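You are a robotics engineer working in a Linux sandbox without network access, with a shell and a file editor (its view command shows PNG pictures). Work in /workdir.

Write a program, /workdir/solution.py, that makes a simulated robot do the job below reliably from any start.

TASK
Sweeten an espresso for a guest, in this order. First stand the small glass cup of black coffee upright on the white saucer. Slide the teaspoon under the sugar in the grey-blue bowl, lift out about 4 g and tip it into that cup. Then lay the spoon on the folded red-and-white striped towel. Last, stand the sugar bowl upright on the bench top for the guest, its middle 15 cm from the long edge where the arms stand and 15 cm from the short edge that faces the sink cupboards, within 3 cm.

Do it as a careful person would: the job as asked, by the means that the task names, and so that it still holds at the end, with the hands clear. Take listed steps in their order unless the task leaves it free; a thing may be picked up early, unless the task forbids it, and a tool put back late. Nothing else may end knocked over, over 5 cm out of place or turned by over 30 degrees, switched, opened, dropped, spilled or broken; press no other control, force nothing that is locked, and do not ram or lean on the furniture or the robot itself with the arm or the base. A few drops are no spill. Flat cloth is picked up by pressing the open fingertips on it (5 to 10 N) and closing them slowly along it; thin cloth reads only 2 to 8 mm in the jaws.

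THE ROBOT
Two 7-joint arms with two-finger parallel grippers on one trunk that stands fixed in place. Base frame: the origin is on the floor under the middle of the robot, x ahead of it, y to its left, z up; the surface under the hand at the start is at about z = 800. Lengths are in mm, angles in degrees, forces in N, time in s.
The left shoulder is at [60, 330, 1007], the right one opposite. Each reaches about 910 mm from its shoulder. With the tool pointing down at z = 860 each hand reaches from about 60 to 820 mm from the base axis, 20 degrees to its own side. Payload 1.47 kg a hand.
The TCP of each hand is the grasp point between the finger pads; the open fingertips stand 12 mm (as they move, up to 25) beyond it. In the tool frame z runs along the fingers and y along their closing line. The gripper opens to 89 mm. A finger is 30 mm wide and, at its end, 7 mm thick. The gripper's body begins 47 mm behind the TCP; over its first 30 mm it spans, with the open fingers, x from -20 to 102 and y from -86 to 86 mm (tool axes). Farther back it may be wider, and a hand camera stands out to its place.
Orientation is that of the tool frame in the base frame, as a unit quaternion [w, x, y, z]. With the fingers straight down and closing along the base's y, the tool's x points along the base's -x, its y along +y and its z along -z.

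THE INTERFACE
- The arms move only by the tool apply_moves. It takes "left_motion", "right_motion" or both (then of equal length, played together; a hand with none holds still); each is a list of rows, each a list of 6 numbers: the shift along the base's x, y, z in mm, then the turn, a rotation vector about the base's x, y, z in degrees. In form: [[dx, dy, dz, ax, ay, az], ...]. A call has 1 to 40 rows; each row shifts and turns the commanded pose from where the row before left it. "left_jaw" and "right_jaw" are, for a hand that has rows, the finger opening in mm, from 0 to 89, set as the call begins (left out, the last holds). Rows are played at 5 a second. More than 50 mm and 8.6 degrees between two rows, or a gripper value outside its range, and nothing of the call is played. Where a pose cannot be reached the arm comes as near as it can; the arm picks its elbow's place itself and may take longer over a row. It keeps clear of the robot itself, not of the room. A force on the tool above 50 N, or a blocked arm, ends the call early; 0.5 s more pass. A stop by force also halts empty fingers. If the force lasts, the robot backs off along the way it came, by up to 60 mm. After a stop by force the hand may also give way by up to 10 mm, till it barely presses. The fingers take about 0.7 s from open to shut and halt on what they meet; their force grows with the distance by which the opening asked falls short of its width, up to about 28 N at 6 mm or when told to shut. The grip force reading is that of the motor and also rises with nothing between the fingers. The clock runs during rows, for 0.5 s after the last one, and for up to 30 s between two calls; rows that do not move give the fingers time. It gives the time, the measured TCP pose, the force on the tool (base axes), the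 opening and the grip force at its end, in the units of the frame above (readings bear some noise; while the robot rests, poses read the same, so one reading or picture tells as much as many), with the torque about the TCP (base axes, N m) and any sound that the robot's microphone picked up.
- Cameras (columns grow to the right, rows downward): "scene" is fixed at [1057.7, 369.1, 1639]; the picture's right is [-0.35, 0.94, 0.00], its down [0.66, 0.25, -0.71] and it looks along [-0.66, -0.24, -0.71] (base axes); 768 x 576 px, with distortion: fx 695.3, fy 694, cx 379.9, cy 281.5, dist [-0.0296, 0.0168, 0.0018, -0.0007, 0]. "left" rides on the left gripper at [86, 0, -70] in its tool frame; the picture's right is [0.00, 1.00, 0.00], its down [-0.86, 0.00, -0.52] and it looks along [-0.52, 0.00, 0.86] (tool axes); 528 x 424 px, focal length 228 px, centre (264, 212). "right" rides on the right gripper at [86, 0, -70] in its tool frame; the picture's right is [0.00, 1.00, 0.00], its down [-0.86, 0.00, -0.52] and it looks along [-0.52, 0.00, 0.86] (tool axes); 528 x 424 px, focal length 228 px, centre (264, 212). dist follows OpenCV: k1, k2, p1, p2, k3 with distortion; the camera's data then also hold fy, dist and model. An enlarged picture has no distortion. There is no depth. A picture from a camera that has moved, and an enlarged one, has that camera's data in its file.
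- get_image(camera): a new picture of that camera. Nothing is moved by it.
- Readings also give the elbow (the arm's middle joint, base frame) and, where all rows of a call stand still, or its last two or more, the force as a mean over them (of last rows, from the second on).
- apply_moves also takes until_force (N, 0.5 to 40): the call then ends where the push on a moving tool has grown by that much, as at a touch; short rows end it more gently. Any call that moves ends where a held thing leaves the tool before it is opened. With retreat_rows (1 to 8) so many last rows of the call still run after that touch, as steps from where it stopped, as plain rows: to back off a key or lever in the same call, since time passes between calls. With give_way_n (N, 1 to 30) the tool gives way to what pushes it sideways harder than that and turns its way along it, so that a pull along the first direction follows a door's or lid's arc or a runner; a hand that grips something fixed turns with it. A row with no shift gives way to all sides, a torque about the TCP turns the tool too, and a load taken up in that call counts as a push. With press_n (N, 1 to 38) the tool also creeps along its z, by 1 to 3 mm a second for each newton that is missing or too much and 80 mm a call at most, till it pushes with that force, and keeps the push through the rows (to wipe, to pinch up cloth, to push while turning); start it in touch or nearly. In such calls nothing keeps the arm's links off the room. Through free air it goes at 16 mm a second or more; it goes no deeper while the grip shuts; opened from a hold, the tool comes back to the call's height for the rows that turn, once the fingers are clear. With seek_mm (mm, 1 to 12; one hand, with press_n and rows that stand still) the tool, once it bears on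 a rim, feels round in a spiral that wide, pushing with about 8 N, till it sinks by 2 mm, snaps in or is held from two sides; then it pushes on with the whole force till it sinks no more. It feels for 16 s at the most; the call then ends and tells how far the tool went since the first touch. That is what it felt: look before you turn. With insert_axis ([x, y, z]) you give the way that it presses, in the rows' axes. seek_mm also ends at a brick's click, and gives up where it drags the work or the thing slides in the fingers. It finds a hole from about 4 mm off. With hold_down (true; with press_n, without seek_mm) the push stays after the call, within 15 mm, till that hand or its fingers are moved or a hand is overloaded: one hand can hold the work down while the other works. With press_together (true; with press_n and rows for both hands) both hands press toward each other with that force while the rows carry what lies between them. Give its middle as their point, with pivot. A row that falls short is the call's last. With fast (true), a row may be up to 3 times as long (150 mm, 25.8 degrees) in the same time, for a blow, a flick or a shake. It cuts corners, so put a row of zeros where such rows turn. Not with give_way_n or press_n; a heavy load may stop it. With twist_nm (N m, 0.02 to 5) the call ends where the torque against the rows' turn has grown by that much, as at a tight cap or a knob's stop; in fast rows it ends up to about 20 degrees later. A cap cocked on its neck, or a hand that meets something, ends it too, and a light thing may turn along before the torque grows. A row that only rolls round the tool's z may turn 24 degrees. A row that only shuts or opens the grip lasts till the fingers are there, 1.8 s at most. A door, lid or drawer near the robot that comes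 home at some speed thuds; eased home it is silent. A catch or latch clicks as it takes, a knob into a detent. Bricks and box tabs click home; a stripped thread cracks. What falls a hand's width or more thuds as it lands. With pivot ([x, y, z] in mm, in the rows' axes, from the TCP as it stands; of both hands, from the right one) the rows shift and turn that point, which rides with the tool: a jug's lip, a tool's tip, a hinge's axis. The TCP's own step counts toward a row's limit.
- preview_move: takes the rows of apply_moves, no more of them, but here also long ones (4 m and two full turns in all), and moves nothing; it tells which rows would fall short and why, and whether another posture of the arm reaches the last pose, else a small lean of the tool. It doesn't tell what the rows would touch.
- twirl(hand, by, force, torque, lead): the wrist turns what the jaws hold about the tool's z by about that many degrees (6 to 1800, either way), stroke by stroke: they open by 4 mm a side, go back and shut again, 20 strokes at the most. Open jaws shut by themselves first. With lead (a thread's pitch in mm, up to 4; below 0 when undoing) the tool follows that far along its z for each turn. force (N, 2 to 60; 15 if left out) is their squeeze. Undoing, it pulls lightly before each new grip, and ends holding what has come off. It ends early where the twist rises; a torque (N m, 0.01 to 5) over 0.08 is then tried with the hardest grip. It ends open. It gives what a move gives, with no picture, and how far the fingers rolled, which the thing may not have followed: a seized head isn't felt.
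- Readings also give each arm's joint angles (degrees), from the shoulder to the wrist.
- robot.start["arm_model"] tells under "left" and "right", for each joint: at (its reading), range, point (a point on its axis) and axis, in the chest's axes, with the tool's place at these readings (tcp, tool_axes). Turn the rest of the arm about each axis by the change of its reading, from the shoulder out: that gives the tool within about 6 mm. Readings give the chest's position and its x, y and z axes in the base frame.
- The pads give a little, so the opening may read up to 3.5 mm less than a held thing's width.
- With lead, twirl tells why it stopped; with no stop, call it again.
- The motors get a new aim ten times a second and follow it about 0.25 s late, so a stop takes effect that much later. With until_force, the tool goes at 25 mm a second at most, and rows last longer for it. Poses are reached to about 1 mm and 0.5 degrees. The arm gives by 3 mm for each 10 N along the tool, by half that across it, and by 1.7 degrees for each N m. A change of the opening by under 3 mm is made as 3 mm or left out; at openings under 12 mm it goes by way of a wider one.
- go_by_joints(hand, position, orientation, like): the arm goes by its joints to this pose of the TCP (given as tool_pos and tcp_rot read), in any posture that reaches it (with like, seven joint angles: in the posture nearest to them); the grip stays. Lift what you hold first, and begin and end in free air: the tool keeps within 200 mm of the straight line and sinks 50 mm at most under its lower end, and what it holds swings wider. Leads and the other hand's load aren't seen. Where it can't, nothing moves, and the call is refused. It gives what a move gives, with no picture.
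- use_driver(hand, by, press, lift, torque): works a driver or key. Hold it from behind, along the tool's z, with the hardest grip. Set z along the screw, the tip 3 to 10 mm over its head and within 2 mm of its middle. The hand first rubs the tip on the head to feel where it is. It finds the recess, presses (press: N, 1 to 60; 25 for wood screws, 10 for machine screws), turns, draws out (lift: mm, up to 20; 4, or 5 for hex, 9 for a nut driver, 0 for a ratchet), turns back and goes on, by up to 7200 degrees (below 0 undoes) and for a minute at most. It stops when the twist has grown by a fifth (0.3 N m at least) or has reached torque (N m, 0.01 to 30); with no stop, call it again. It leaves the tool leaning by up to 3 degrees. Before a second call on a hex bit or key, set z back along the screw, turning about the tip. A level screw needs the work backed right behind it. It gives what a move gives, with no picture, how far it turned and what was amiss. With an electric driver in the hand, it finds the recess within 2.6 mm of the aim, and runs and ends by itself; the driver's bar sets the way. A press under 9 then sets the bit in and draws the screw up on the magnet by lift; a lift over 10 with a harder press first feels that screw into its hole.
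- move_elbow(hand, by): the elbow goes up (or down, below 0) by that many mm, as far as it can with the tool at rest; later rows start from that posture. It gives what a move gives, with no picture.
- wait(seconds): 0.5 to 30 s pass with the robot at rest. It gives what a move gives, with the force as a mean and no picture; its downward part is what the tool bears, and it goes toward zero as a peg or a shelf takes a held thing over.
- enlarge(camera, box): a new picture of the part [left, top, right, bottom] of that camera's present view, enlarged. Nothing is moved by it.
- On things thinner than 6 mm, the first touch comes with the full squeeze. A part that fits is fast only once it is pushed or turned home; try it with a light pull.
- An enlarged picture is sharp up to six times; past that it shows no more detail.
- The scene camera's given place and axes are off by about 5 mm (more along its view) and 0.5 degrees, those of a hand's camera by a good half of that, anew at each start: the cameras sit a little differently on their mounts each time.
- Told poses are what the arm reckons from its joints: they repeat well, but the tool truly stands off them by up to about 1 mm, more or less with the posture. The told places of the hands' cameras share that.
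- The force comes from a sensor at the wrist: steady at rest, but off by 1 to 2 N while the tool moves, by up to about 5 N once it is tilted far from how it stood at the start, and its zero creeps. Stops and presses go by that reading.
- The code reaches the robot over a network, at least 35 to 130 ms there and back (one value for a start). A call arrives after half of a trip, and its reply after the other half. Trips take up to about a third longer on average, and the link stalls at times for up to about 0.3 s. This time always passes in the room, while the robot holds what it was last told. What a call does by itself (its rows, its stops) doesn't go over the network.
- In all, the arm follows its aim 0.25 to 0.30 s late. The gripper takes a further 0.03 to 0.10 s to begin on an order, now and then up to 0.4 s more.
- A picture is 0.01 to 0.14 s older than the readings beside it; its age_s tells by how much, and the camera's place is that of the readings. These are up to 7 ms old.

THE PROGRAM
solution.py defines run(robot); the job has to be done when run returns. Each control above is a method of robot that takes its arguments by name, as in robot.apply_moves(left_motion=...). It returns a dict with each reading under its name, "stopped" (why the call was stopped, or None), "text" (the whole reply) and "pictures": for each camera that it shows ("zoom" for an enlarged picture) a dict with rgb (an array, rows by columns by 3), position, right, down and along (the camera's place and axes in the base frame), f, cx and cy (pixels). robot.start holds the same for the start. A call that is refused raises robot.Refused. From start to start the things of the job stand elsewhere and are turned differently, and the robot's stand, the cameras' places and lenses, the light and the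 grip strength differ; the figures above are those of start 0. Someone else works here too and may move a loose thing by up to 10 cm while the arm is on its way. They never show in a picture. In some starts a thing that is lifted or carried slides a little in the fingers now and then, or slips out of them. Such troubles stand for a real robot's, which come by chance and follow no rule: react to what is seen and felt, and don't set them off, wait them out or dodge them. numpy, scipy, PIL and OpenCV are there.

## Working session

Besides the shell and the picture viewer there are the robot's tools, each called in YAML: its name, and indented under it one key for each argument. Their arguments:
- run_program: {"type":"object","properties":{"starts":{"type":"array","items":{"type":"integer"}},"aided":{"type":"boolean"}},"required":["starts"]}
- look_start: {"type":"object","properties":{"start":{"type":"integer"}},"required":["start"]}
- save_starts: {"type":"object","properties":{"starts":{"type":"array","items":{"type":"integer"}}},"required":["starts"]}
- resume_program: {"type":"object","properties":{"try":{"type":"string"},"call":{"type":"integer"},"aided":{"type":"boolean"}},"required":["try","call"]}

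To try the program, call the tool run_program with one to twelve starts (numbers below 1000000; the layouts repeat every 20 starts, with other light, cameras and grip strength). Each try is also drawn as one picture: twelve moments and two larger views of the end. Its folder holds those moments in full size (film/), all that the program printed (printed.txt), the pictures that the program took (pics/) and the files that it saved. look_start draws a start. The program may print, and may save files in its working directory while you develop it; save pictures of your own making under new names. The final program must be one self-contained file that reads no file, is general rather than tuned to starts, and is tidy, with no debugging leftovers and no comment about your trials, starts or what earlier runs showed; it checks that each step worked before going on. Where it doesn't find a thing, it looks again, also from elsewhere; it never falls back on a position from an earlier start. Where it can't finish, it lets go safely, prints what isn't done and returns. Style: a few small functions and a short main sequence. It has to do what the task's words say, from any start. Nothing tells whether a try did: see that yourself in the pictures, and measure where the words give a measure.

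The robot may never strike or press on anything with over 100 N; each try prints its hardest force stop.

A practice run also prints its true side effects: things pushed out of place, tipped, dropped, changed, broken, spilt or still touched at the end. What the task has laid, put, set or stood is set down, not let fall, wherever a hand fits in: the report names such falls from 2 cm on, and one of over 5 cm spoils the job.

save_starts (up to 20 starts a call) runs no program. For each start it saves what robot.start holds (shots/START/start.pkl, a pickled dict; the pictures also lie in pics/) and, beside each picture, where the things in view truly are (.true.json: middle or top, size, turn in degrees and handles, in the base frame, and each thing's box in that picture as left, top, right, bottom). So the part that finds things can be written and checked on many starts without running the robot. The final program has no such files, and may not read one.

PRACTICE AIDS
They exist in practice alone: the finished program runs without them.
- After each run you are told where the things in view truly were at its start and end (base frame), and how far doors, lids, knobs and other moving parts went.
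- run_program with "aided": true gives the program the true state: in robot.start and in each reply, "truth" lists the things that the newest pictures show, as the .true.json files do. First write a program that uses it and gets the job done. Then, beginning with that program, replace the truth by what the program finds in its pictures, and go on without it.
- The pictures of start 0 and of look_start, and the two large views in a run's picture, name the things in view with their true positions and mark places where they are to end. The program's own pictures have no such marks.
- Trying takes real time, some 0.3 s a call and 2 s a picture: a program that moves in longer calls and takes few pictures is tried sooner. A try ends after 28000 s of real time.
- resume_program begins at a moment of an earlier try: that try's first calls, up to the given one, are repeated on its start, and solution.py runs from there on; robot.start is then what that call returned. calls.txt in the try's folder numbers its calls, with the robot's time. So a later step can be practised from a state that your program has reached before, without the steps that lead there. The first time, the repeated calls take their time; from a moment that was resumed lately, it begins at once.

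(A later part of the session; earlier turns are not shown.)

View /workdir/view/a.png

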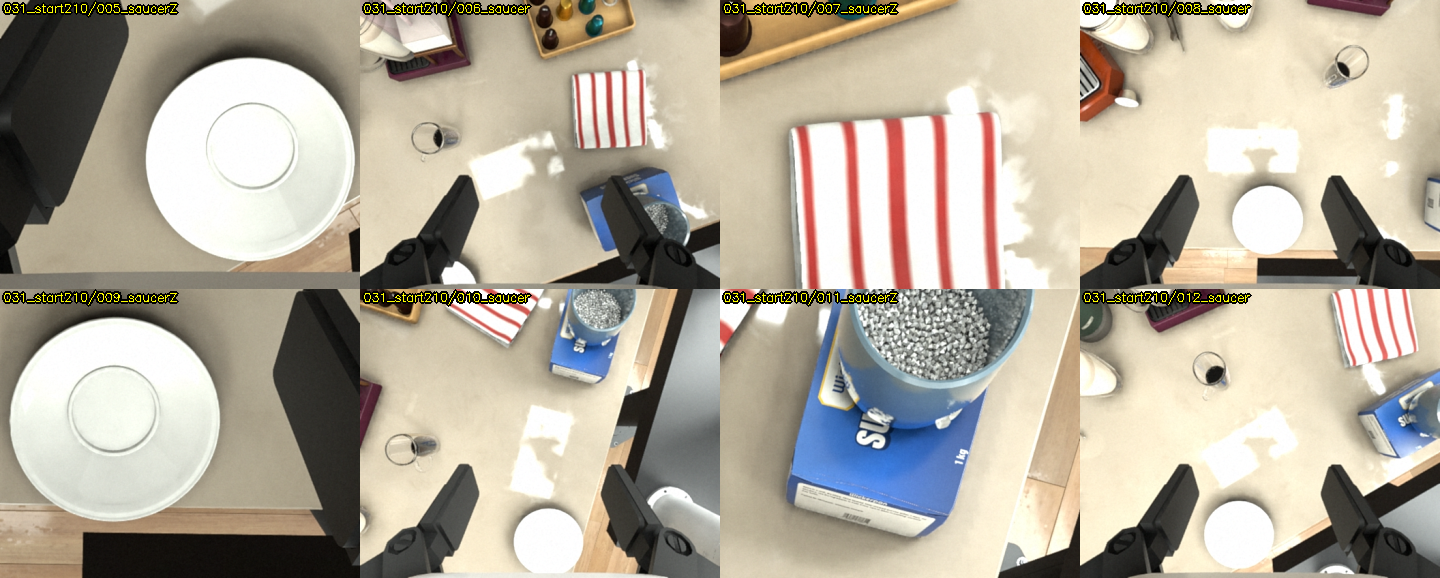

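```bash
cd /workdir && wc -l src/*.py && cat src/arm.py src/fit.py
```

```text
   34 src/aided.py
  215 src/arm.py
   31 src/benchpour.py
   61 src/debug.py
  115 src/fit.py
  443 src/job.py
  180 src/see.py
   10 src/x.py
 1089 total
"""Sweetens an espresso: cup onto the saucer, a spoon of sugar into it, spoon onto the towel, bowl to the guest."""
from contextlib import suppress

import cv2
import numpy as np
from scipy.spatial.transform import Rotation

BENCH = 800.0
SHOULDER = {"left": np.array([60.0, 330.0]), "right": np.array([60.0, -330.0])}


class Trouble(Exception):
    """A step that could not be completed."""


# ---------------------------------------------------------------- poses

def shift(x=0.0, y=0.0, z=0.0):
    pose = np.eye(4)
    pose[:3, 3] = x, y, z
    return pose


def turn(axis, degrees):
    pose = np.eye(4)
    pose[:3, :3] = Rotation.from_euler(axis, degrees, degrees=True).as_matrix()
    return pose


def place(xy, z, heading=0.0, pitch=0.0):
    """A frame at (xy, z) whose x axis has this heading and dips by pitch."""
    return shift(xy[0], xy[1], z) @ turn("z", heading) @ turn("y", pitch)


def tool(lean=0.0):
    """Fingers down, camera ahead, the hand leaning back by so many degrees."""
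    return turn("y", -lean) @ turn("x", 180)


def apply(pose, points):
    return np.asarray(points, float) @ pose[:3, :3].T + pose[:3, 3]


def wrap(degrees):
    return (degrees + 180) % 360 - 180


def bearing(vector):
    return np.degrees(np.arctan2(vector[1], vector[0]))


def unit(heading):
    return np.array([np.cos(np.radians(heading)), np.sin(np.radians(heading))])


def heading_of(pose):
    """Heading of a tool pose: where its camera side faces, from its closing line."""
    return wrap(bearing(pose[:2, 1]) + 90)


def difference(start, end):
    spin = Rotation.from_matrix(end[:3, :3] @ start[:3, :3].T).as_rotvec(degrees=True)
    return np.r_[end[:3, 3] - start[:3, 3], spin]


def within(start, end, millimetres, degrees):
    step = difference(start, end)
    return np.linalg.norm(step[:3]) < millimetres and np.linalg.norm(step[3:]) < degrees


def advance(pose, step):
    out = pose.copy()
    out[:3, 3] += step[:3]
    out[:3, :3] = Rotation.from_rotvec(step[3:], degrees=True).as_matrix() @ pose[:3, :3]
    return out


# ---------------------------------------------------------------- arms

CAMERA = shift(86, 0, -70)


class Arm:
    def __init__(self, robot, side, readings):
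        self.robot, self.side, self.readings = robot, side, readings
        self.aim = self.pose
        self.load = self.taken_at = None
        self.camera_error = np.zeros(3)

    def read(self, name):
        return self.readings[f"{self.side}_{name}"]

    @property
    def pose(self):
        w, x, y, z = self.read("tcp_rot")
        pose = shift(*self.read("tool_pos"))
        pose[:3, :3] = Rotation.from_quat([x, y, z, w]).as_matrix()
        return pose

    def holding(self):
        """What is in the hand, if it has not slipped out."""
        if self.read("width") < 1.5 or f"{self.side} hand): the held thing left" in str(self.readings.get("stopped")):
            self.load = None
        return self.load

    def make_sure(self):
        load = self.load
        if load and not self.holding():
            raise Trouble(f"the {load} slipped out of the {self.side} hand")

    def play(self, rows, jaw=None, **options):
        """Plays rows; returns why they were stopped, or None."""
        if jaw is not None:
            options[f"{self.side}_jaw"] = float(jaw)
        for first in range(0, len(rows), 40):
            options[f"{self.side}_motion"] = np.asarray(rows[first:first + 40], float).tolist()
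            self.readings.update(self.robot.apply_moves(**options))
            if self.readings["stopped"]:
                break
        return self.readings["stopped"]

    def follow(self, poses, speed=200.0, spin=40.0, rest=0, **options):
        """Goes through the poses at mm/s and degrees/s; returns why it stopped, or None."""
        rows, at = [], self.aim
        for pose in poses:
            step = difference(at, pose)
            seconds = max(np.linalg.norm(step[:3]) / speed, np.linalg.norm(step[3:]) / spin)
            count = max(1, int(np.ceil(5 * seconds - 0.05)))
            rows += [step / count] * count
            at = pose
        stopped = self.play(rows + [np.zeros(6)] * rest, **options)
        arrived = not stopped and within(at, self.pose, 2.5, 1.5)
        self.aim = advance(at, 0.4 * difference(at, self.pose)) if arrived else self.pose
        self.make_sure()
        return stopped

    def move(self, *poses, **options):
        """Goes through free air and makes sure of arriving."""
        if self.follow(poses, **options) or not within(poses[-1], self.pose, 6, 4):
            raise Trouble(f"the {self.side} hand did not get where it was sent")

    def rise(self, height, **options):
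        self.move(shift(z=height) @ self.aim, **options)

    def touch_down(self, depth, force, speed=10.0):
        """Goes straight down until it meets something."""
        if not self.follow([shift(z=-depth) @ self.aim], speed=speed, until_force=force):
            raise Trouble(f"the {self.side} hand met nothing on its way down")

    def swing(self, goal, **options):
        """Goes to a pose far off, turning the way round that the wrist's last joint allows."""
        start = self.aim
        here, there = self.reach(start[:2, 3]), self.reach(goal[:2, 3])
        joint = self.read("joint angles")[6] * (1 if self.side == "left" else -1)
        wound = joint + wrap(heading_of(start) - here - joint)
        sweep = 0.0 if within(start, goal, 30, 20) else wrap(heading_of(goal) - there) + there - wound - here
        rest = difference(start, turn("z", -sweep) @ goal)
        way = []
        for part in np.linspace(0, 1, int(abs(sweep) / 30) + 2)[1:]:
            pose = turn("z", sweep * part) @ advance(start, rest * part)
            pose[:3, 3] = start[:3, 3] + part * (goal[:3, 3] - start[:3, 3])
            way.append(pose)
        self.move(*way, **options)

    def go_by_joints(self, goal, posture, **options):
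        """Goes through wide free air into a known posture, whatever turns the joints have gathered."""
        x, y, z, w = Rotation.from_matrix(goal[:3, :3]).as_quat()
        try:
            self.readings.update(self.robot.go_by_joints(hand=self.side, position=goal[:3, 3].tolist(),
                                                         orientation=[w, x, y, z], like=posture))
        except self.robot.Refused as refusal:
            raise Trouble(f"the {self.side} arm could not change its posture") from refusal
        self.aim = self.pose
        self.make_sure()
        self.move(goal, **options)

    def take(self, thing, narrowest, widest):
        """Shuts the fingers on a thing of known width."""
        self.play([np.zeros(6)] * 2, jaw=0)
        if not narrowest < self.read("width") < widest:
            raise Trouble(f"the {self.side} hand did not get the {thing}")
        self.load, self.taken_at = thing, self.aim

    def release(self, opening):
        self.load = None
        self.play([np.zeros(6)] * 2, jaw=opening)

    def reach(self, xy):
        """The bearing of a place from the shoulder."""
        return bearing(xy - SHOULDER[self.side])

    def room(self, xy, overhang):
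        """How far a hand at xy must turn aside for its wrist, so far behind, to have room beside the shoulder."""
        far = np.linalg.norm(xy - SHOULDER[self.side])
        return np.degrees(np.arccos(np.clip((far ** 2 + overhang ** 2 - 340 ** 2) / (2 * far * overhang), -1, 1)))

    def outward(self, xy, overhang):
        """A heading at xy that keeps the wrist on the arm's own side."""
        return self.reach(xy) + self.room(xy, overhang) * (1 if self.side == "right" else -1)

    def corrected(self, picture):
        position = picture["position"] - self.pose[:3, :3] @ self.camera_error
        return {**picture, "position": position, "along": np.asarray(picture["along"])}

    def picture(self):
        return self.corrected(self.robot.get_image(camera=self.side)["pictures"][self.side])

    def close_up(self, point, radius):
        """An enlarged picture of what lies within radius of a point."""
        ray = apply(np.linalg.inv(self.pose @ CAMERA @ turn("y", -31)), point)
        size, scale = np.array([528.0, 424.0]), 228.0 / max(ray[2], 1.0)
        half = np.clip(scale * radius / size[1], 1 / 12, 0.5) * size
        middle = np.clip(size / 2 + scale * np.array([ray[1], -ray[0]]), half, size - half)
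        box = [int(round(edge)) for edge in np.r_[middle - half, middle + half]]
        return self.corrected(self.robot.enlarge(camera=self.side, box=box)["pictures"]["zoom"])


# ---------------------------------------------------------------- fitting outlines to pictures

def axes(picture):
    return np.array([picture["right"], picture["down"], picture["along"]])


def project(picture, points):
    """Pixel places, as column + 1j * row, of points in the base frame."""
    ray = (points - picture["position"]) @ axes(picture).T
    return (ray[..., 0] + 1j * ray[..., 1]) * picture["f"] / np.maximum(ray[..., 2], 1) + picture["cx"] + 1j * picture["cy"]


def on_plane(picture, mask, z):
    """Where the marked pixels lie, if they are at this height."""
    rays = np.c_[columns + 0.5 - picture["cx"], rows + 0.5 - picture["cy"], np.full(len(rows), picture["f"])] @ axes(picture)
    return (picture["position"] + rays * (z - picture["position"][2]) / rays[:, 2:])[:, :2]


def sample(image, pixels):
    """The image's values at these pixels, zero outside it."""
    padded = np.pad(image, 1)
    return padded[np.clip(pixels.imag + 1, 0, image.shape[0] + 1).astype(int),
                  np.clip(pixels.real + 1, 0, image.shape[1] + 1).astype(int)]


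def smooth(image, sigma):
    return cv2.GaussianBlur(np.float32(image), (0, 0), sigma)


def edge_field(picture, sigma, faint):
    """For each pixel the doubled direction of the edge there, of length 1 where it is clear."""
    image = smooth(np.log(picture["rgb"] + 25.0), 0.7)
    across, down = cv2.Sobel(image, -1, 1, 0), cv2.Sobel(image, -1, 0, 1)
    xx, yy, xy = (smooth(product.sum(2), sigma) for product in (across ** 2, down ** 2, across * down))
    power = xx + yy
    crest = cv2.dilate(power, np.ones((int(2 * sigma) * 2 + 1,) * 2))
    return (yy - xx - 2j * xy) / (np.sqrt(power * crest) + 6 * np.percentile(power, 25) + faint)


def line(*points):
    """The straight pieces between successive points."""
    points = np.array(points, float)
    return np.stack([points[:-1], points[1:]], 1)


def edge(start, end, count):
    return line(*np.linspace(start, end, count + 1))


def mirrored(points):
    return np.r_[points, points * (1, -1, 1)]


def ring(radius, height, count=28):
    return line(*[(*radius * unit(angle), height) for angle in np.linspace(0, 360, count + 1)])


def posed(frame, steps, points):
    """The points under each step (x, y, z, heading, pitch, roll) from a frame."""
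    spins = frame[:3, :3] @ Rotation.from_euler("ZYX", steps[:, 3:], degrees=True).as_matrix()
    return points @ spins.transpose(0, 2, 1) + apply(frame, steps[:, :3])[:, None]


def grid(x=0, y=0, z=0, heading=0, pitch=0, roll=0):
    return np.stack(np.meshgrid(x, y, z, heading, pitch, roll), -1).reshape(-1, 6).astype(float)


def span(half, step):
    return np.arange(-half, half + step / 2, step)


NEARBY = grid(span(24, 1.5), span(24, 1.5))


def rate(picture, field, outlines, marks, frame, steps):
    """For every step, from 0 to 1: how well all outlines lie on edges and all marks on their shades."""
    scores = []
    for some in np.array_split(steps, len(steps) // 4000 + 1):
        score = 1.0
        for outline in outlines:
            ends = project(picture, posed(frame, some, outline.reshape(-1, 3)))
            along = np.conj(ends[:, 1::2] - ends[:, ::2]) ** 2
            match = sample(field, (ends[:, 1::2] + ends[:, ::2]) / 2) * along / (np.abs(along) + 1e-9)
            score = score * np.maximum(match.real.mean(1), 0.01) ** (1 / len(outlines))
        for shade, points in marks:
            score = score * sample(shade, project(picture, posed(frame, some, points.reshape(-1, 3)))).mean(1)
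        scores.append(score)
    return np.concatenate(scores)


def fit(picture, outlines, frame, steps, least, marks=(), faint=0.01):
    """Refines a grid of steps from a frame to the pose where the outlines fit best; None if it rates under least."""
    spread = np.array([values[1] - values[0] if len(values) > 2 else 0 for values in map(np.unique, steps.T)])
    pixels = picture["f"] / np.linalg.norm(frame[:3, 3] - picture["position"])
    chance = np.random.default_rng(0)
    for sigma in np.geomspace(max(1.2, 0.4 * pixels * spread[:2].max()), 1.0, 5):
        scores = rate(picture, edge_field(picture, sigma, faint), outlines, marks, frame, steps)
        best = steps[np.argsort(-scores)[:60]]
        spread = spread * 0.55
        steps = np.r_[best, np.repeat(best, 25, 0) + chance.normal(size=(25 * len(best), 6)) * spread]
    x, y, z, heading, pitch, roll = best[0]
    log('   fit', round(scores.max(), 2), 'of', least, best[0])
    return frame @ place((x, y), z, heading, pitch) @ turn("x", roll) if scores.max() > least else None


def scan(picture, outlines, spacing, least, marks, faint=0.01, **others):
    """Fits outlines anywhere on the bench in a picture, from a grid so many mm apart."""
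    height = picture["position"][2] - BENCH
    frame = place(picture["position"] + picture["along"] * height, BENCH)
    steps = grid(span(1.2 * height, spacing), span(1.2 * height, spacing), **others)
    inside = sample(np.ones(picture["rgb"].shape[:2], bool), project(picture, apply(frame, steps[:, :3])))
    return fit(picture, outlines, frame, steps[inside], least, marks, faint)
```

```bash
cd /workdir && cat src/see.py
```

```text
# ---------------------------------------------------------------- the things and their shapes

BOX_HEIGHT, BOWL_HEIGHT, TOWEL_HEIGHT, SAUCER_WELL, CUP_HEIGHT = 54, 58, 16, 6, 76

FINGER = np.r_[edge((-14.3, 44.5, -22.5), (-14.3, 44.5, 5.5), 6), edge((-11.3, 44.5, 9.5), (11.7, 44.5, 9.5), 6),
               edge((15.7, 46.5, 9.5), (15.7, 50.5, 9.5), 3), edge((15.7, 51.5, 7.5), (15.7, 51.5, -4.5), 3)]
CUP = [ring(26.3, 75.5), ring(22.5, 28)]
CUP_HANDLE = [edge((32, -3.2, 62), (50, -3.2, 62), 6), edge((32, 3.2, 62), (50, 3.2, 62), 6),
              edge((50, -2.5, 60), (50, 2.5, 60), 2)]
SAUCER = [ring(75, 19, 40), ring(31.5, 5)]
BOWL = [np.r_[ring(47, BOWL_HEIGHT), ring(44.3, BOWL_HEIGHT)]]
SPOON_EDGE = np.array([(-70, 1.5, 2), (-66, 4.2, 1.5), (-55, 4.4, 1.5), (-43, 4, 2.5), (-31, 3.5, 4), (-19, 3, 5.5),
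                       (-7, 2.5, 8), (5, 2.1, 10.5), (14, 1.8, 12.5), (22, 1.9, 12.5), (24, 3, 12), (26, 6.5, 11),
                       (30, 10.3, 9.5), (35, 12.8, 8.3), (40, 14, 7.5), (45, 14.4, 7.2), (50, 14, 7.2), (55, 12.7, 7.6),
                       (60, 10.7, 8.2), (65, 7.7, 9), (69, 3.8, 9.8), (70, 0, 10)])
HANDLE, NECK, SCOOP = (mirrored(line(*part)) for part in (SPOON_EDGE[:10], SPOON_EDGE[6:10], SPOON_EDGE[10:]))
SCOOP_INSIDE = mirrored(np.r_[SPOON_EDGE[13:20] * (1, 0.2, 1), SPOON_EDGE[13:20] * (1, 0.6, 1)])
SPOON_SIDE = [np.r_[line((4, 0, 10), (11, 0, 11.4), (17, 0, 11.8), (21, 0, 10.8)),
                    line((4, 0, 12), (11, 0, 13.4), (17, 0, 13.8), (22, 0, 13))],
              line((23, 0, 9), (26, 0, 6), (30, 0, 3.5), (35, 0, 1.5), (40, 0, 0.4), (45, 0, 0), (50, 0, 0.2),
                   (55, 0, 1), (60, 0, 2.7), (65, 0, 5.4), (68, 0, 8))]
HANDLE_END, SCOOP_MIDDLE = np.array([-52, 0, 1.5]), np.array([47, 0, 8])


def ramp(values, low, high):
    return np.clip((values - low) / (high - low), 0, 1)


def grow(mask, pixels):
    return cv2.dilate(np.float32(mask), np.ones((2 * pixels + 1,) * 2))


def tones(picture):
    """The logarithms of red, green and blue, relative to the picture's prevailing colour."""
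    logs = smooth(np.log(picture["rgb"] + 10.0), 0.8)
    return np.moveaxis(logs - np.median(logs[:260].reshape(-1, 3), 0), 2, 0)


def stripes(picture):
    red, green, blue = tones(picture)
    return (red - green - 1.5 * np.abs(green - blue) > 0.3) * grow(blue > -0.15, 4)


def busy(picture):
    green = tones(picture)[1]
    return ramp(smooth(np.abs(green - smooth(green, 2)), 1.0), 0.02, 0.08)


def see_fingers(arm):
    """How far the open fingers seem shifted, which tells how the camera sits on its mount."""
    picture, fingers = arm.picture(), [FINGER, FINGER * (1, -1, 1)]
    marks = [(ramp(tones(picture)[1], -0.3, -0.7), mirrored(FINGER) * (0.8, 1, 1) - (0, 0, 3))]
    pose = fit(picture, fingers, arm.pose, grid(span(9, 1.5), span(9, 1.5), span(9, 1.5)), 0.5, marks)
    return np.zeros(3) if pose is None else apply(np.linalg.inv(arm.pose), pose[:3, 3])


def see_corner(arm):
    """The bench's corner between the long edge at the arms and the short edge on their right."""
    picture = arm.picture()
    red, green, blue = tones(picture)
    step = smooth(red - 2 * blue, 2) - smooth(red - 2 * blue, 10)
    top = ramp(red - blue, 0.25, 0.1) * ramp(green, -0.7, -0.4) * ramp(step, 0.02, -0.02)
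    floor = ramp(step, 0, 0.04)
    short, long = edge((0, 0, 0), (240, 0, 0), 16), edge((0, 0, 0), (0, 240, 0), 16)
    marks = [(top, short + (0, 9, 0)), (floor, short - (0, 9, 0)), (top, long + (9, 0, 0)), (floor, long - (9, 0, 0))]
    return scan(picture, [short, long], 5, 0.15, marks, heading=(-2, 0, 2))


def locate(arm, near, roughly, closely):
    """Measures a thing where it is expected or, if it is not there, wherever it shows in the camera's view."""
    found = None if near is None else closely(near)
    if found is None:
        near = roughly(arm.picture())
        found = None if near is None else closely(near)
    return found


def see_cup(arm, near=None):
    """The cup's foot, with the x axis along its handle."""
    def roughly(picture):
        dark = ramp(tones(picture)[1], -0.4, -1.0)
        return scan(picture, CUP, 3, 0.1, [(dark, ring(12, 28, 10)), (1 - dark, ring(33, CUP_HEIGHT, 12))])

    def closely(near):
        picture = arm.close_up(apply(near, (0, 0, 60)), 62)
        cup = fit(picture, CUP, near, NEARBY, 0.28)
        turned = None if cup is None else fit(picture, CUP_HANDLE, cup, grid(heading=span(180, 2)), 0.3)
        return cup if turned is None else turned

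    return locate(arm, near, roughly, closely)


def see_saucer(arm, near=None):
    def roughly(picture):
        return scan(picture, SAUCER, 3, 0.05, [(ramp(tones(picture)[2], -0.3, 0.2), ring(55, 12, 12))])

    def closely(near):
        return fit(arm.close_up(apply(near, (0, 0, 20)), 105), SAUCER[:1], near, NEARBY, 0.25)

    return locate(arm, near, roughly, closely)


def see_bowl(arm, near=None):
    """The sugar bowl's foot, on the box or on the bench."""
    def roughly(picture):
        red, _, blue = tones(picture)
        return scan(picture, BOWL, 3, 0.15, [(ramp(blue - red, 0.05, 0.25), ring(44.5, BOWL_HEIGHT, 12))], z=(0, BOX_HEIGHT))

    def closely(near):
        return fit(arm.close_up(apply(near, (0, 0, BOWL_HEIGHT)), 75), BOWL, near, NEARBY, 0.3)

    return locate(arm, near, roughly, closely)


def see_spoon(arm, near=None):
    """The lying spoon, with the x axis toward its tip; from afar it is a busy grey patch with a calm margin."""
    def hollow(picture):
        dim = ramp(smooth(tones(picture)[1], 1.5), 0.0, -0.25)
        return dim * (1 - grow(stripes(picture), 1)), SCOOP_INSIDE

    def roughly(picture):
        red, green, blue = tones(picture)
        lively, striped = busy(picture), grow(stripes(picture), 1)
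        steel = lively * ramp(np.abs(red - blue), 0.45, 0.25) * ramp(smooth(green, 3), -0.95, -0.65) * (1 - striped)
        calm = ramp(green, -0.9, -0.5) * np.maximum(1 - lively, grow(striped, 1))
        marks = [(steel, SPOON_EDGE[2:10] * (1, 0, 1)), (steel, SCOOP_INSIDE[::2]), hollow(picture),
                 (calm, mirrored(SPOON_EDGE[1::2] + (0, 10, 0)))]
        return scan(picture, [HANDLE[::2], SCOOP[::2]], 5, 0.05, marks, 0.1, heading=range(0, 360, 10))

    def closely(near):
        picture = arm.close_up(apply(near, (10, 0, 8)), 95)
        on_towel = sample(smooth(stripes(picture), 30), project(picture, near[:3, 3])) > 0.05
        frame = place(near[:2, 3], BENCH + TOWEL_HEIGHT * on_towel, bearing(near[:2, 0]))
        spoon = fit(picture, [HANDLE, SCOOP], frame, grid(span(15, 2.5), span(15, 2.5), 0, span(15, 3)), 0.38, faint=0.1)
        return None if spoon is None else fit(picture, [SCOOP], spoon, grid(), 0.15, [hollow(picture)], 0.1)

    return locate(arm, near, roughly, closely)


def see_towel(arm, near=None):
    """The middle of the rectangle that the towel's red stripes span."""
    picture = arm.picture()
    points = on_plane(picture, cv2.medianBlur(stripes(picture), 3), BENCH + TOWEL_HEIGHT)
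    if len(points) < 300:
        return None
    middle = np.median(points, 0)
    for _ in range(4):
        middle, size, _ = cv2.minAreaRect(np.float32(points[np.linalg.norm(points - middle, axis=1) < 115]))
    log('   towel size', size)
    return place(middle, BENCH + TOWEL_HEIGHT) if 115 < min(size) and max(size) < 185 else None


def see_held_spoon(arm, guess, slide):
    """The spoon that is held by its handle's end, and the share of its scoop that sugar covers."""
    picture = arm.close_up(apply(guess, (34, 0, 10)), 38)
    steps = grid(span(slide, 2.5), span(3, 1.5), pitch=span(16, 1), roll=span(40, 8))
    pose = fit(picture, [NECK - HANDLE_END, SCOOP - HANDLE_END], guess @ shift(*HANDLE_END), steps, 0.25, faint=0.1)
    if pose is None:
        return None, None
    spoon = pose @ shift(*-HANDLE_END)
    return spoon, sample(smooth(busy(picture), 4), project(picture, apply(spoon, SCOOP_INSIDE))).mean()


def see_heap(arm, guess):
    """The spoon as seen from its side, and the grams on it by the area of the heap above its rim."""
    picture = arm.close_up(apply(guess, SCOOP_MIDDLE), 30)
    steps = grid(span(9, 1), pitch=span(10, 0.5))
    pose = fit(picture, [part - HANDLE_END for part in SPOON_SIDE], guess @ shift(*HANDLE_END), steps, 0.3, faint=0.05)
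    if pose is None:
        return None, None
    spoon = pose @ shift(*-HANDLE_END)
    pixels = project(picture, apply(spoon, grid(np.arange(34, 72, 0.25), 0, np.arange(9.5, 21, 0.25))[:, :3]))
    shades = sample(smooth(picture["rgb"][..., 0], 0.8), pixels).reshape(152, -1)
    wall, sugar = np.percentile(shades, (25, 98))
    white = np.uint8(shades > max(0.65 * wall + 0.35 * sugar, 1.4 * wall))
    area = np.cumprod(cv2.morphologyEx(white, cv2.MORPH_CLOSE, np.ones((9, 9))), 1).sum() / 16
    log('   heap area', area, wall, sugar)
    return spoon, 1.0 + 0.0225 * area
```

```bash
cd /workdir && cat src/job.py
```

```text
# ---------------------------------------------------------------- the job

CUP_GRIP = shift(-3, 0, 58) @ tool(35)
PICK_GRIP = shift(0, 0, 25.5) @ tool()
SCOOP_GRIP = shift(*HANDLE_END) @ tool(65) @ shift(z=-10)
RIM_GRIP = shift(0, -44, 54) @ tool()
TIP = shift(70, 0, 10)
GRAMS = 4.0

VIEWS = {
    "corner of the bench": [((600, -290), 0, 0), ((520, -380), 10, 40), ((640, -200), 0, 0, 1220)],
    "saucer": [((540, 280),), ((600, 120),), ((540, 460),), ((440, 200),)],
    "cup": [((640, 320),), ((640, 160),), ((620, 480),), ((480, 250),)],
    "sugar bowl": [((470, -130),), ((470, -290),), ((560, 0),)],
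    "spoon": [((470, -290),), ((620, -150),), ((420, -140),), ((600, -380),)],
    "towel": [((620, -140),), ((580, -320),), ((580, 0),)],
}
PARKED = {"left": (480, 360), "right": (500, -400)}
RESTING = {"left": [20, -33, -34, 136, 7, 58, -62], "right": [13, -31, -31, 136, 7, 52, -53]}
REACHING_ACROSS = [95, 30, -60, 98, 58, 42, -53]
SCOOPING = [41, -13, -19, 124, 28, 59, -80]
WATCHING = [45, -44, -17, 147, -20, 66, -142]


class Job:
    """What is known so far: places as poses in the base frame, the held spoon as a pose in the left hand."""

    def __init__(self, robot):
        readings = dict(robot.start)
        self.left, self.right = Arm(robot, "left", readings), Arm(robot, "right", readings)
        self.goal = self.cup = self.bowl = self.spoon = None
        self.sugar = "in the bowl"


def viewpoint(arm, xy, lean=28.0, heading=None, z=1150.0):
    """The hand's pose that has its camera over a place; at a lean of 31 degrees it looks straight down."""
    heading = arm.outward(np.array(xy), 165) if heading is None else heading
    return place(xy, z, heading) @ tool(lean) @ np.linalg.inv(CAMERA)


def park(arm):
    with suppress(Trouble):
        arm.swing(viewpoint(arm, PARKED[arm.side]), jaw=89)
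    arm.go_by_joints(viewpoint(arm, PARKED[arm.side]), RESTING[arm.side])


def search(arm, thing, see):
    for view in VIEWS[thing]:
        arm.swing(viewpoint(arm, *view), jaw=89)
        found = see(arm)
        if found is not None:
            return found
    raise Trouble(f"the {thing} was not found")


def apart(one, other):
    return np.linalg.norm(one[:2, 3] - other[:2, 3])


def come_down(arm, thing, see, target, grasp, heights, **options):
    """Closes in on a thing, looking at every height, and starts over if it has been moved."""
    level = 0
    for _ in range(5 * len(heights)):
        pose = shift(z=heights[level]) @ grasp(target)
        if level == 0:
            arm.swing(pose, **options)
        else:
            arm.move(pose, speed=80, until_force=8)
        seen = see(arm, target)
        if seen is not None and within(grasp(target), grasp(seen), *((30, 25) if level == 0 else (6, 10))):
            level += 1
        elif seen is not None or level > 0:
            arm.rise(heights[0] - heights[level], speed=80)
            level = 0
        else:
            break
        target = target if seen is None else seen
        if level == len(heights):
            return target
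    raise Trouble(f"the {thing} was lost from sight")


def survey(job):
    for arm in (job.left, job.right):
        arm.camera_error = arm.camera_error + see_fingers(arm)
    job.goal = apply(search(job.right, "corner of the bench", see_corner), (150, 150, 0))[:2]


def cup_grasp(arm, cup):
    """Leans the hand away from the machines, with its closing line clear of the handle and its wrist bent."""
    headings = arm.reach(cup[:2, 3]) + np.r_[-60:-21, 22:61]
    off_handle = np.abs(wrap(2 * (headings - bearing(cup[:2, 0])))) / 2
    cost = np.abs(headings - heading_of(arm.aim)) + 20 * np.maximum(off_handle - 30, 0)
    return place(cup[:2, 3], cup[2, 3], headings[np.argmin(cost)]) @ CUP_GRIP


def seat_cup(job):
    arm = job.left
    saucer, cup = search(arm, "saucer", see_saucer), search(arm, "cup", see_cup)
    come_down(arm, "cup", see_cup, cup, lambda cup: cup_grasp(arm, cup), (130, 50, 0), jaw=82)
    arm.take("cup", 51, 59)
    arm.rise(44, speed=40)
    side = np.sign(heading_of(arm.aim) - arm.reach(arm.aim[:2, 3]))

    def over(saucer):
        xy = saucer[:2, 3]
        return place(xy, BENCH + SAUCER_WELL, arm.reach(xy) + side * max(38, arm.room(xy, 140))) @ CUP_GRIP

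    saucer = come_down(arm, "saucer", see_saucer, saucer, over, (38,), speed=80, spin=25)
    arm.move(shift(z=38) @ over(saucer), speed=40)
    arm.touch_down(62, force=4)
    arm.release(82)
    arm.rise(110, speed=100)
    job.cup, saucer = see_cup(arm, shift(z=SAUCER_WELL) @ saucer), see_saucer(arm, saucer)
    if job.cup is None or saucer is None or apart(job.cup, saucer) > 10:
        raise Trouble("the cup does not stand in the middle of the saucer")
    park(arm)


def leaning(job, spoon):
    """The turn that keeps the hand's body off the sugar bowl when it takes a spoon close to it."""
    ahead, aside, _ = apply(np.linalg.inv(spoon), job.bowl[:3, 3])
    if np.hypot(max(ahead - 110, -45 - ahead, 0), max(abs(aside) - 86, 0)) > 55:
        return None
    toward = bearing(job.bowl[:2, 3] - spoon[:2, 3])
    return turn("z", toward) @ turn("y", -28) @ turn("z", -toward)


def pick_spoon(job, spoon):
    """The right hand takes the spoon by its neck and carries it low to the place that is free for the bowl."""
    arm = job.right

    def grasp(spoon):
        reach, lean = arm.reach(spoon[:2, 3]), leaning(job, spoon)
        heading = reach + np.clip(wrap(bearing(spoon[:2, 0]) - reach), -170, 170)
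        return shift(*spoon[:3, 3]) @ (np.eye(4) if lean is None else lean) @ turn("z", heading) @ PICK_GRIP

    spoon = come_down(arm, "spoon", see_spoon, spoon, grasp, (130, 45, 22), jaw=22)
    crowded = leaning(job, spoon) is not None
    arm.move(shift(z=22) @ grasp(spoon), jaw=15 if crowded else 22)
    arm.touch_down(45, force=3, speed=12)
    arm.rise(0.5)
    arm.take("spoon", 3.5, 9)
    arm.rise(22, speed=60)
    carry = place(job.goal, 0, arm.reach(job.goal) - arm.reach(spoon[:2, 3])) @ shift(*-spoon[:2, 3])
    arm.move(carry @ arm.aim, speed=100)
    arm.taken_at = carry @ arm.taken_at
    if crowded:
        put_back(arm)
        arm.rise(130, speed=100)
        pick_spoon(job, carry @ spoon)


def meeting(job, height=38, pitch=28):
    """The spoon's pose where it changes hands."""
    return place(job.goal, BENCH + height, -65, pitch)


def hand_over(job):
    left, right, meet = job.left, job.right, meeting(job)
    right.swing(meeting(job, 22, 0) @ PICK_GRIP)
    right.taken_at = meeting(job, 0, 0) @ PICK_GRIP
    right.move(meet @ PICK_GRIP)
    left.go_by_joints(shift(0, 60, 100) @ meet @ SCOOP_GRIP @ shift(z=-70), REACHING_ACROSS)
    left.move(meet @ SCOOP_GRIP @ shift(z=-70), jaw=24)
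    right.make_sure()
    left.move(meet @ SCOOP_GRIP, speed=60)
    left.take("spoon", 6, 11)
    left.taken_at, job.spoon = meeting(job, 14, 15) @ SCOOP_GRIP, np.linalg.inv(SCOOP_GRIP)
    right.release(24)
    right.move(right.aim @ shift(z=-40), shift(0, -100, 100) @ right.aim @ shift(z=-40))
    check_spoon(job, slide=10)
    if not within(job.spoon, np.linalg.inv(SCOOP_GRIP), 22, 24):
        raise Trouble("the spoon sits askew in the left hand")
    left.rise(70, speed=60)


def check_spoon(job, slide=0):
    """Measures how the spoon sits in the left hand; tells whether there is sugar on it."""
    hand = job.left.pose
    spoon, covered = see_held_spoon(job.left, hand @ (np.linalg.inv(SCOOP_GRIP) if slide else job.spoon), slide)
    if spoon is None:
        raise Trouble("the spoon is not seen in the left hand")
    job.spoon = np.linalg.inv(hand) @ spoon
    return covered > 0.48


def spoon_at(job, frame, ahead, height, pitch, aside=0.0, roll=0.0):
    """The left hand's pose that has the spoon's tip at a place in a vessel's frame."""
    tip = frame @ place((ahead, aside), height, 0, pitch) @ turn("x", roll)
    return tip @ np.linalg.inv(job.spoon @ TIP)


def lead_spoon(job, frame, way, **options):
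    job.left.move(*[spoon_at(job, frame, *step) for step in way], **options)


def scoop(job, rim, lift_pitch):
    """Feels for the bowl's bottom, slides the spoon along it and lifts it out at a pitch that limits the heap."""
    arm = job.left
    lead_spoon(job, rim, [(-14, 5, 60), (-18, -12, 64), (-12, -38, 63)], speed=50, spin=25)
    arm.touch_down(24, force=1.2, speed=4)
    bottom = (arm.pose @ job.spoon @ TIP)[2, 3] - rim[2, 3]
    log('bottom', bottom)
    way = [(-8, bottom + 2, 61), (5, bottom + 1.5, 53), (18, bottom + 1.5, 46), (28, bottom + 3.5, 41),
           (31, bottom + 8, max(lift_pitch, 38)), (29, -25, lift_pitch), (26, -8, lift_pitch), (22, 0, 14)]
    lead_spoon(job, rim, way, speed=20, spin=15)


def weigh(job, rim):
    """Shows the spoonful side-on to the right hand's camera, against the bowl's dark wall."""
    readings = []
    for height in (3, -4):
        lead_spoon(job, rim, [(22, height, 12, -10, -15)], speed=20, spin=15, rest=2)
        spoon, grams = see_heap(job.right, job.left.pose @ job.spoon)
        if spoon is None:
            return None
        job.spoon = np.linalg.inv(job.left.pose) @ spoon
        readings.append(grams)
    return np.mean(readings)


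def rim_of(bowl):
    return place(bowl[:2, 3], bowl[2, 3] + BOWL_HEIGHT, -90)


def tip_back(job):
    lead_spoon(job, rim_of(job.bowl), [(8, -10, 30), (0, -20, 75), (-20, 30, 65)], speed=40, spin=25)
    job.sugar = "in the bowl"


def fill_spoon(job):
    left, right = job.left, job.right
    lift_pitch = 37.5
    for tried in range(6):
        above = spoon_at(job, rim_of(job.bowl), -20, 60, 35)
        left.swing(above, speed=100, spin=25)
        if tried == 0:
            left.go_by_joints(above, SCOOPING)
        bowl = see_bowl(left, job.bowl)
        if bowl is None:
            raise Trouble("the sugar bowl was lost from sight")
        job.bowl, rim = bowl, rim_of(bowl)
        eye = shift(-192, 0, 73) @ place(rim[:2, 3], rim[2, 3], 180) @ tool(-12) @ np.linalg.inv(CAMERA)
        if tried == 0:
            right.go_by_joints(shift(0, -170, 80) @ eye, WATCHING, jaw=89)
        right.move(eye)
        scoop(job, rim, lift_pitch)
        grams = weigh(job, rim)
        log('GRAMS', grams, 'pitch', lift_pitch)
        if grams is not None and abs(grams - GRAMS) < 0.6 + 0.1 * tried:
            lead_spoon(job, rim, [(20, 5, 10), (20, 35, 0)], speed=30, spin=15)
            job.sugar = "on the spoon"
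            right.move(shift(0, -170, 80) @ eye)
            return
        tip_back(job)
        if grams is None or not within(job.spoon, np.linalg.inv(SCOOP_GRIP), 28, 30):
            raise Trouble("the spoon has shifted in the left hand")
        lift_pitch = np.clip(lift_pitch + np.clip(2 * (grams - GRAMS), -3, 3), 30, 42)
    raise Trouble("no spoonful came near enough to 4 g")


def pour(job):
    arm = job.left
    for _ in range(4):
        mouth = place(job.cup[:2, 3], BENCH + SAUCER_WELL + CUP_HEIGHT, arm.outward(job.cup[:2, 3], 344))
        lead_spoon(job, mouth, [(14, 65, 0)], speed=70, spin=15)
        cup = see_cup(arm, place(job.cup[:2, 3], BENCH + SAUCER_WELL))
        if cup is None:
            raise Trouble("the cup was lost from sight")
        moved, job.cup = apart(cup, job.cup), cup
        if moved < 10:
            break
    if not check_spoon(job):
        job.sugar = "in the bowl"
        raise Trouble("there is no sugar on the spoon")
    mouth[:2, 3] = job.cup[:2, 3]
    lead_spoon(job, mouth, [(14, 20, 0), (12, 9, 15), (9, -1, 30), (7, -9, 45), (5, -13, 60), (2, -13, 82)],
               speed=30, spin=15, rest=3)
    job.sugar = "in the cup"
    lead_spoon(job, mouth, [(2, 20, 70), (8, 65, 30), (14, 65, 0)], speed=60, spin=30)
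    if check_spoon(job):
        job.sugar = "on the spoon"
        raise Trouble("sugar is left on the spoon")


def sweeten(job):
    if job.sugar == "in the cup":
        return
    if not job.left.holding():
        job.sugar, job.bowl = "in the bowl", search(job.right, "sugar bowl", see_bowl)
        pick_spoon(job, search(job.right, "spoon", see_spoon))
        hand_over(job)
        fill_spoon(job)
    pour(job)


def bring_back(job):
    """The left hand brings the empty spoon to just over the place where it changes hands."""
    arm, home = job.left, meeting(job, 48) @ np.linalg.inv(job.spoon)
    if apart(arm.aim, home) > 60:
        arm.follow([shift(z=max(0, BENCH + 200 - (arm.aim @ job.spoon @ TIP)[2, 3])) @ arm.aim], speed=80)
        arm.go_by_joints(shift(z=170) @ home, REACHING_ACROSS)
    arm.move(home, speed=80)


def hand_back(job):
    left, right, meet = job.left, job.right, meeting(job)
    grasp = meet @ shift(z=-6) @ PICK_GRIP
    right.swing(shift(0, -100, 100) @ grasp @ shift(z=-40), jaw=24)
    bring_back(job)
    check_spoon(job, slide=10)
    left.move(meet @ np.linalg.inv(job.spoon))
    right.move(grasp @ shift(z=-40))
    right.move(grasp, speed=40)
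    right.take("spoon", 4.5, 9)
    right.taken_at = meeting(job, 0, 0) @ PICK_GRIP
    left.release(24)
    left.move(left.aim @ shift(z=-70), shift(0, 60, 100) @ left.aim @ shift(z=-70))
    park(left)
    right.move(meeting(job, 22, 0) @ PICK_GRIP)


def lay_spoon(job):
    arm = job.right
    towel = search(arm, "towel", see_towel)
    if job.left.holding():
        hand_back(job)
    else:
        spoon = search(arm, "spoon", see_spoon)
        if apart(spoon, towel) < 50:
            return
        pick_spoon(job, spoon)
    heading = arm.reach(towel[:2, 3])

    def over(towel):
        short = np.clip(np.linalg.norm(towel[:2, 3] - SHOULDER["right"]) - 695, 0, 45)
        return place(towel[:2, 3] - short * unit(heading), towel[2, 3] + 1, heading, -7) @ PICK_GRIP

    arm.swing(place(job.goal + (30, 0), BENCH + 44, heading, -7) @ PICK_GRIP, speed=100)
    towel = come_down(arm, "towel", see_towel, towel, over, (27,), speed=100)
    arm.move(shift(z=27) @ over(towel), speed=60)
    arm.touch_down(40, force=3)
    arm.release(22)
    laid = place(arm.pose[:2, 3], towel[2, 3], heading)
    arm.rise(30, speed=80)
    arm.move(shift(*-25 * unit(heading), 60) @ arm.aim)
    spoon, towel = see_spoon(arm, laid), see_towel(arm)
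    if spoon is None or towel is None or apart(spoon, towel) > 55:
        raise Trouble("the spoon does not lie on the towel")


def serve_bowl(job):
    arm, goal = job.right, place(job.goal, BENCH)

    def pinch(bowl):
        return place(bowl[:2, 3], bowl[2, 3], 90) @ RIM_GRIP

    bowl = come_down(arm, "sugar bowl", see_bowl, search(arm, "sugar bowl", see_bowl), pinch, (110, 40, 0), jaw=30)
    arm.take("sugar bowl", 4, 11)
    arm.rise(25, speed=40)
    arm.move(shift(z=bowl[2, 3] + 25 - BENCH) @ pinch(goal), shift(z=25) @ pinch(goal), speed=80)
    arm.touch_down(45, force=5)
    arm.release(30)
    arm.rise(110, speed=80)
    bowl = see_bowl(arm, goal)
    if bowl is None or apart(bowl, goal) > 15:
        raise Trouble("the sugar bowl does not stand in its place")


def put_back(arm):
    """Sets what the hand holds down where it was taken."""
    home = arm.taken_at
    top = max(arm.aim[2, 3], home[2, 3] + 25)
    with suppress(Trouble):
        arm.rise(top - arm.aim[2, 3], speed=60)
        arm.swing(shift(z=top - home[2, 3]) @ home, speed=80, spin=25)
        arm.move(shift(z=25) @ home, speed=60)
    if arm.holding():
        arm.touch_down(arm.aim[2, 3] - home[2, 3] + 25, force=4)
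    arm.release(min(89, arm.read("width") + 16))


def withdraw(job, arm):
    """Leaves a hand empty and out of the other's way."""
    if arm is job.left and arm.holding() == "spoon":
        with suppress(Trouble):
            if job.sugar == "on the spoon":
                lead_spoon(job, rim_of(job.bowl), [(20, 50, 0), (20, 5, 10)], speed=60, spin=15)
                tip_back(job)
            bring_back(job)
    if arm.holding():
        put_back(arm)
    else:
        arm.release(min(89, arm.read("width") + 12))
    if arm.aim[2, 3] < 1010:
        arm.follow([arm.aim @ shift(z=-50)], speed=80)
        arm.follow([shift(z=max(0, 1010 - arm.aim[2, 3])) @ arm.aim], speed=100)
    park(arm)


def recover(job):
    """Parks both hands, an empty one first, for another attempt; a spoonful of sugar stays where it is."""
    for arm in sorted((job.left, job.right), key=lambda arm: bool(arm.holding())):
        if not (arm is job.left and arm.holding() and job.sugar == "on the spoon"):
            withdraw(job, arm)


def attempt(job, step, tries):
    for _ in range(tries):
        try:
            log('STEP', step.__name__)
            return step(job)
        except Trouble as trouble:
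            print(f"{trouble}.".capitalize())
            log('TROUBLE', trouble)
            recover(job)
    raise Trouble("every attempt failed")


STEPS = [
    (survey, 2, "find the bench's corner"),
    (seat_cup, 5, "stand the cup on the saucer"),
    (sweeten, 12, "tip the sugar into the cup"),
    (lay_spoon, 9, "lay the spoon on the towel"),
    (serve_bowl, 5, "stand the sugar bowl in its place"),
]


def run(robot):
    job = Job(robot)
    for index, (step, tries, _) in enumerate(STEPS):
        try:
            attempt(job, step, tries)
        except (Trouble, robot.Refused) as trouble:
            for arm in (job.right, job.left):
                with suppress(Trouble, robot.Refused):
                    withdraw(job, arm)
            print(f"Stopped: {trouble}. Not done:", "; ".join(words for _, _, words in STEPS[index:]))
            return
    print("The job is done.")
```

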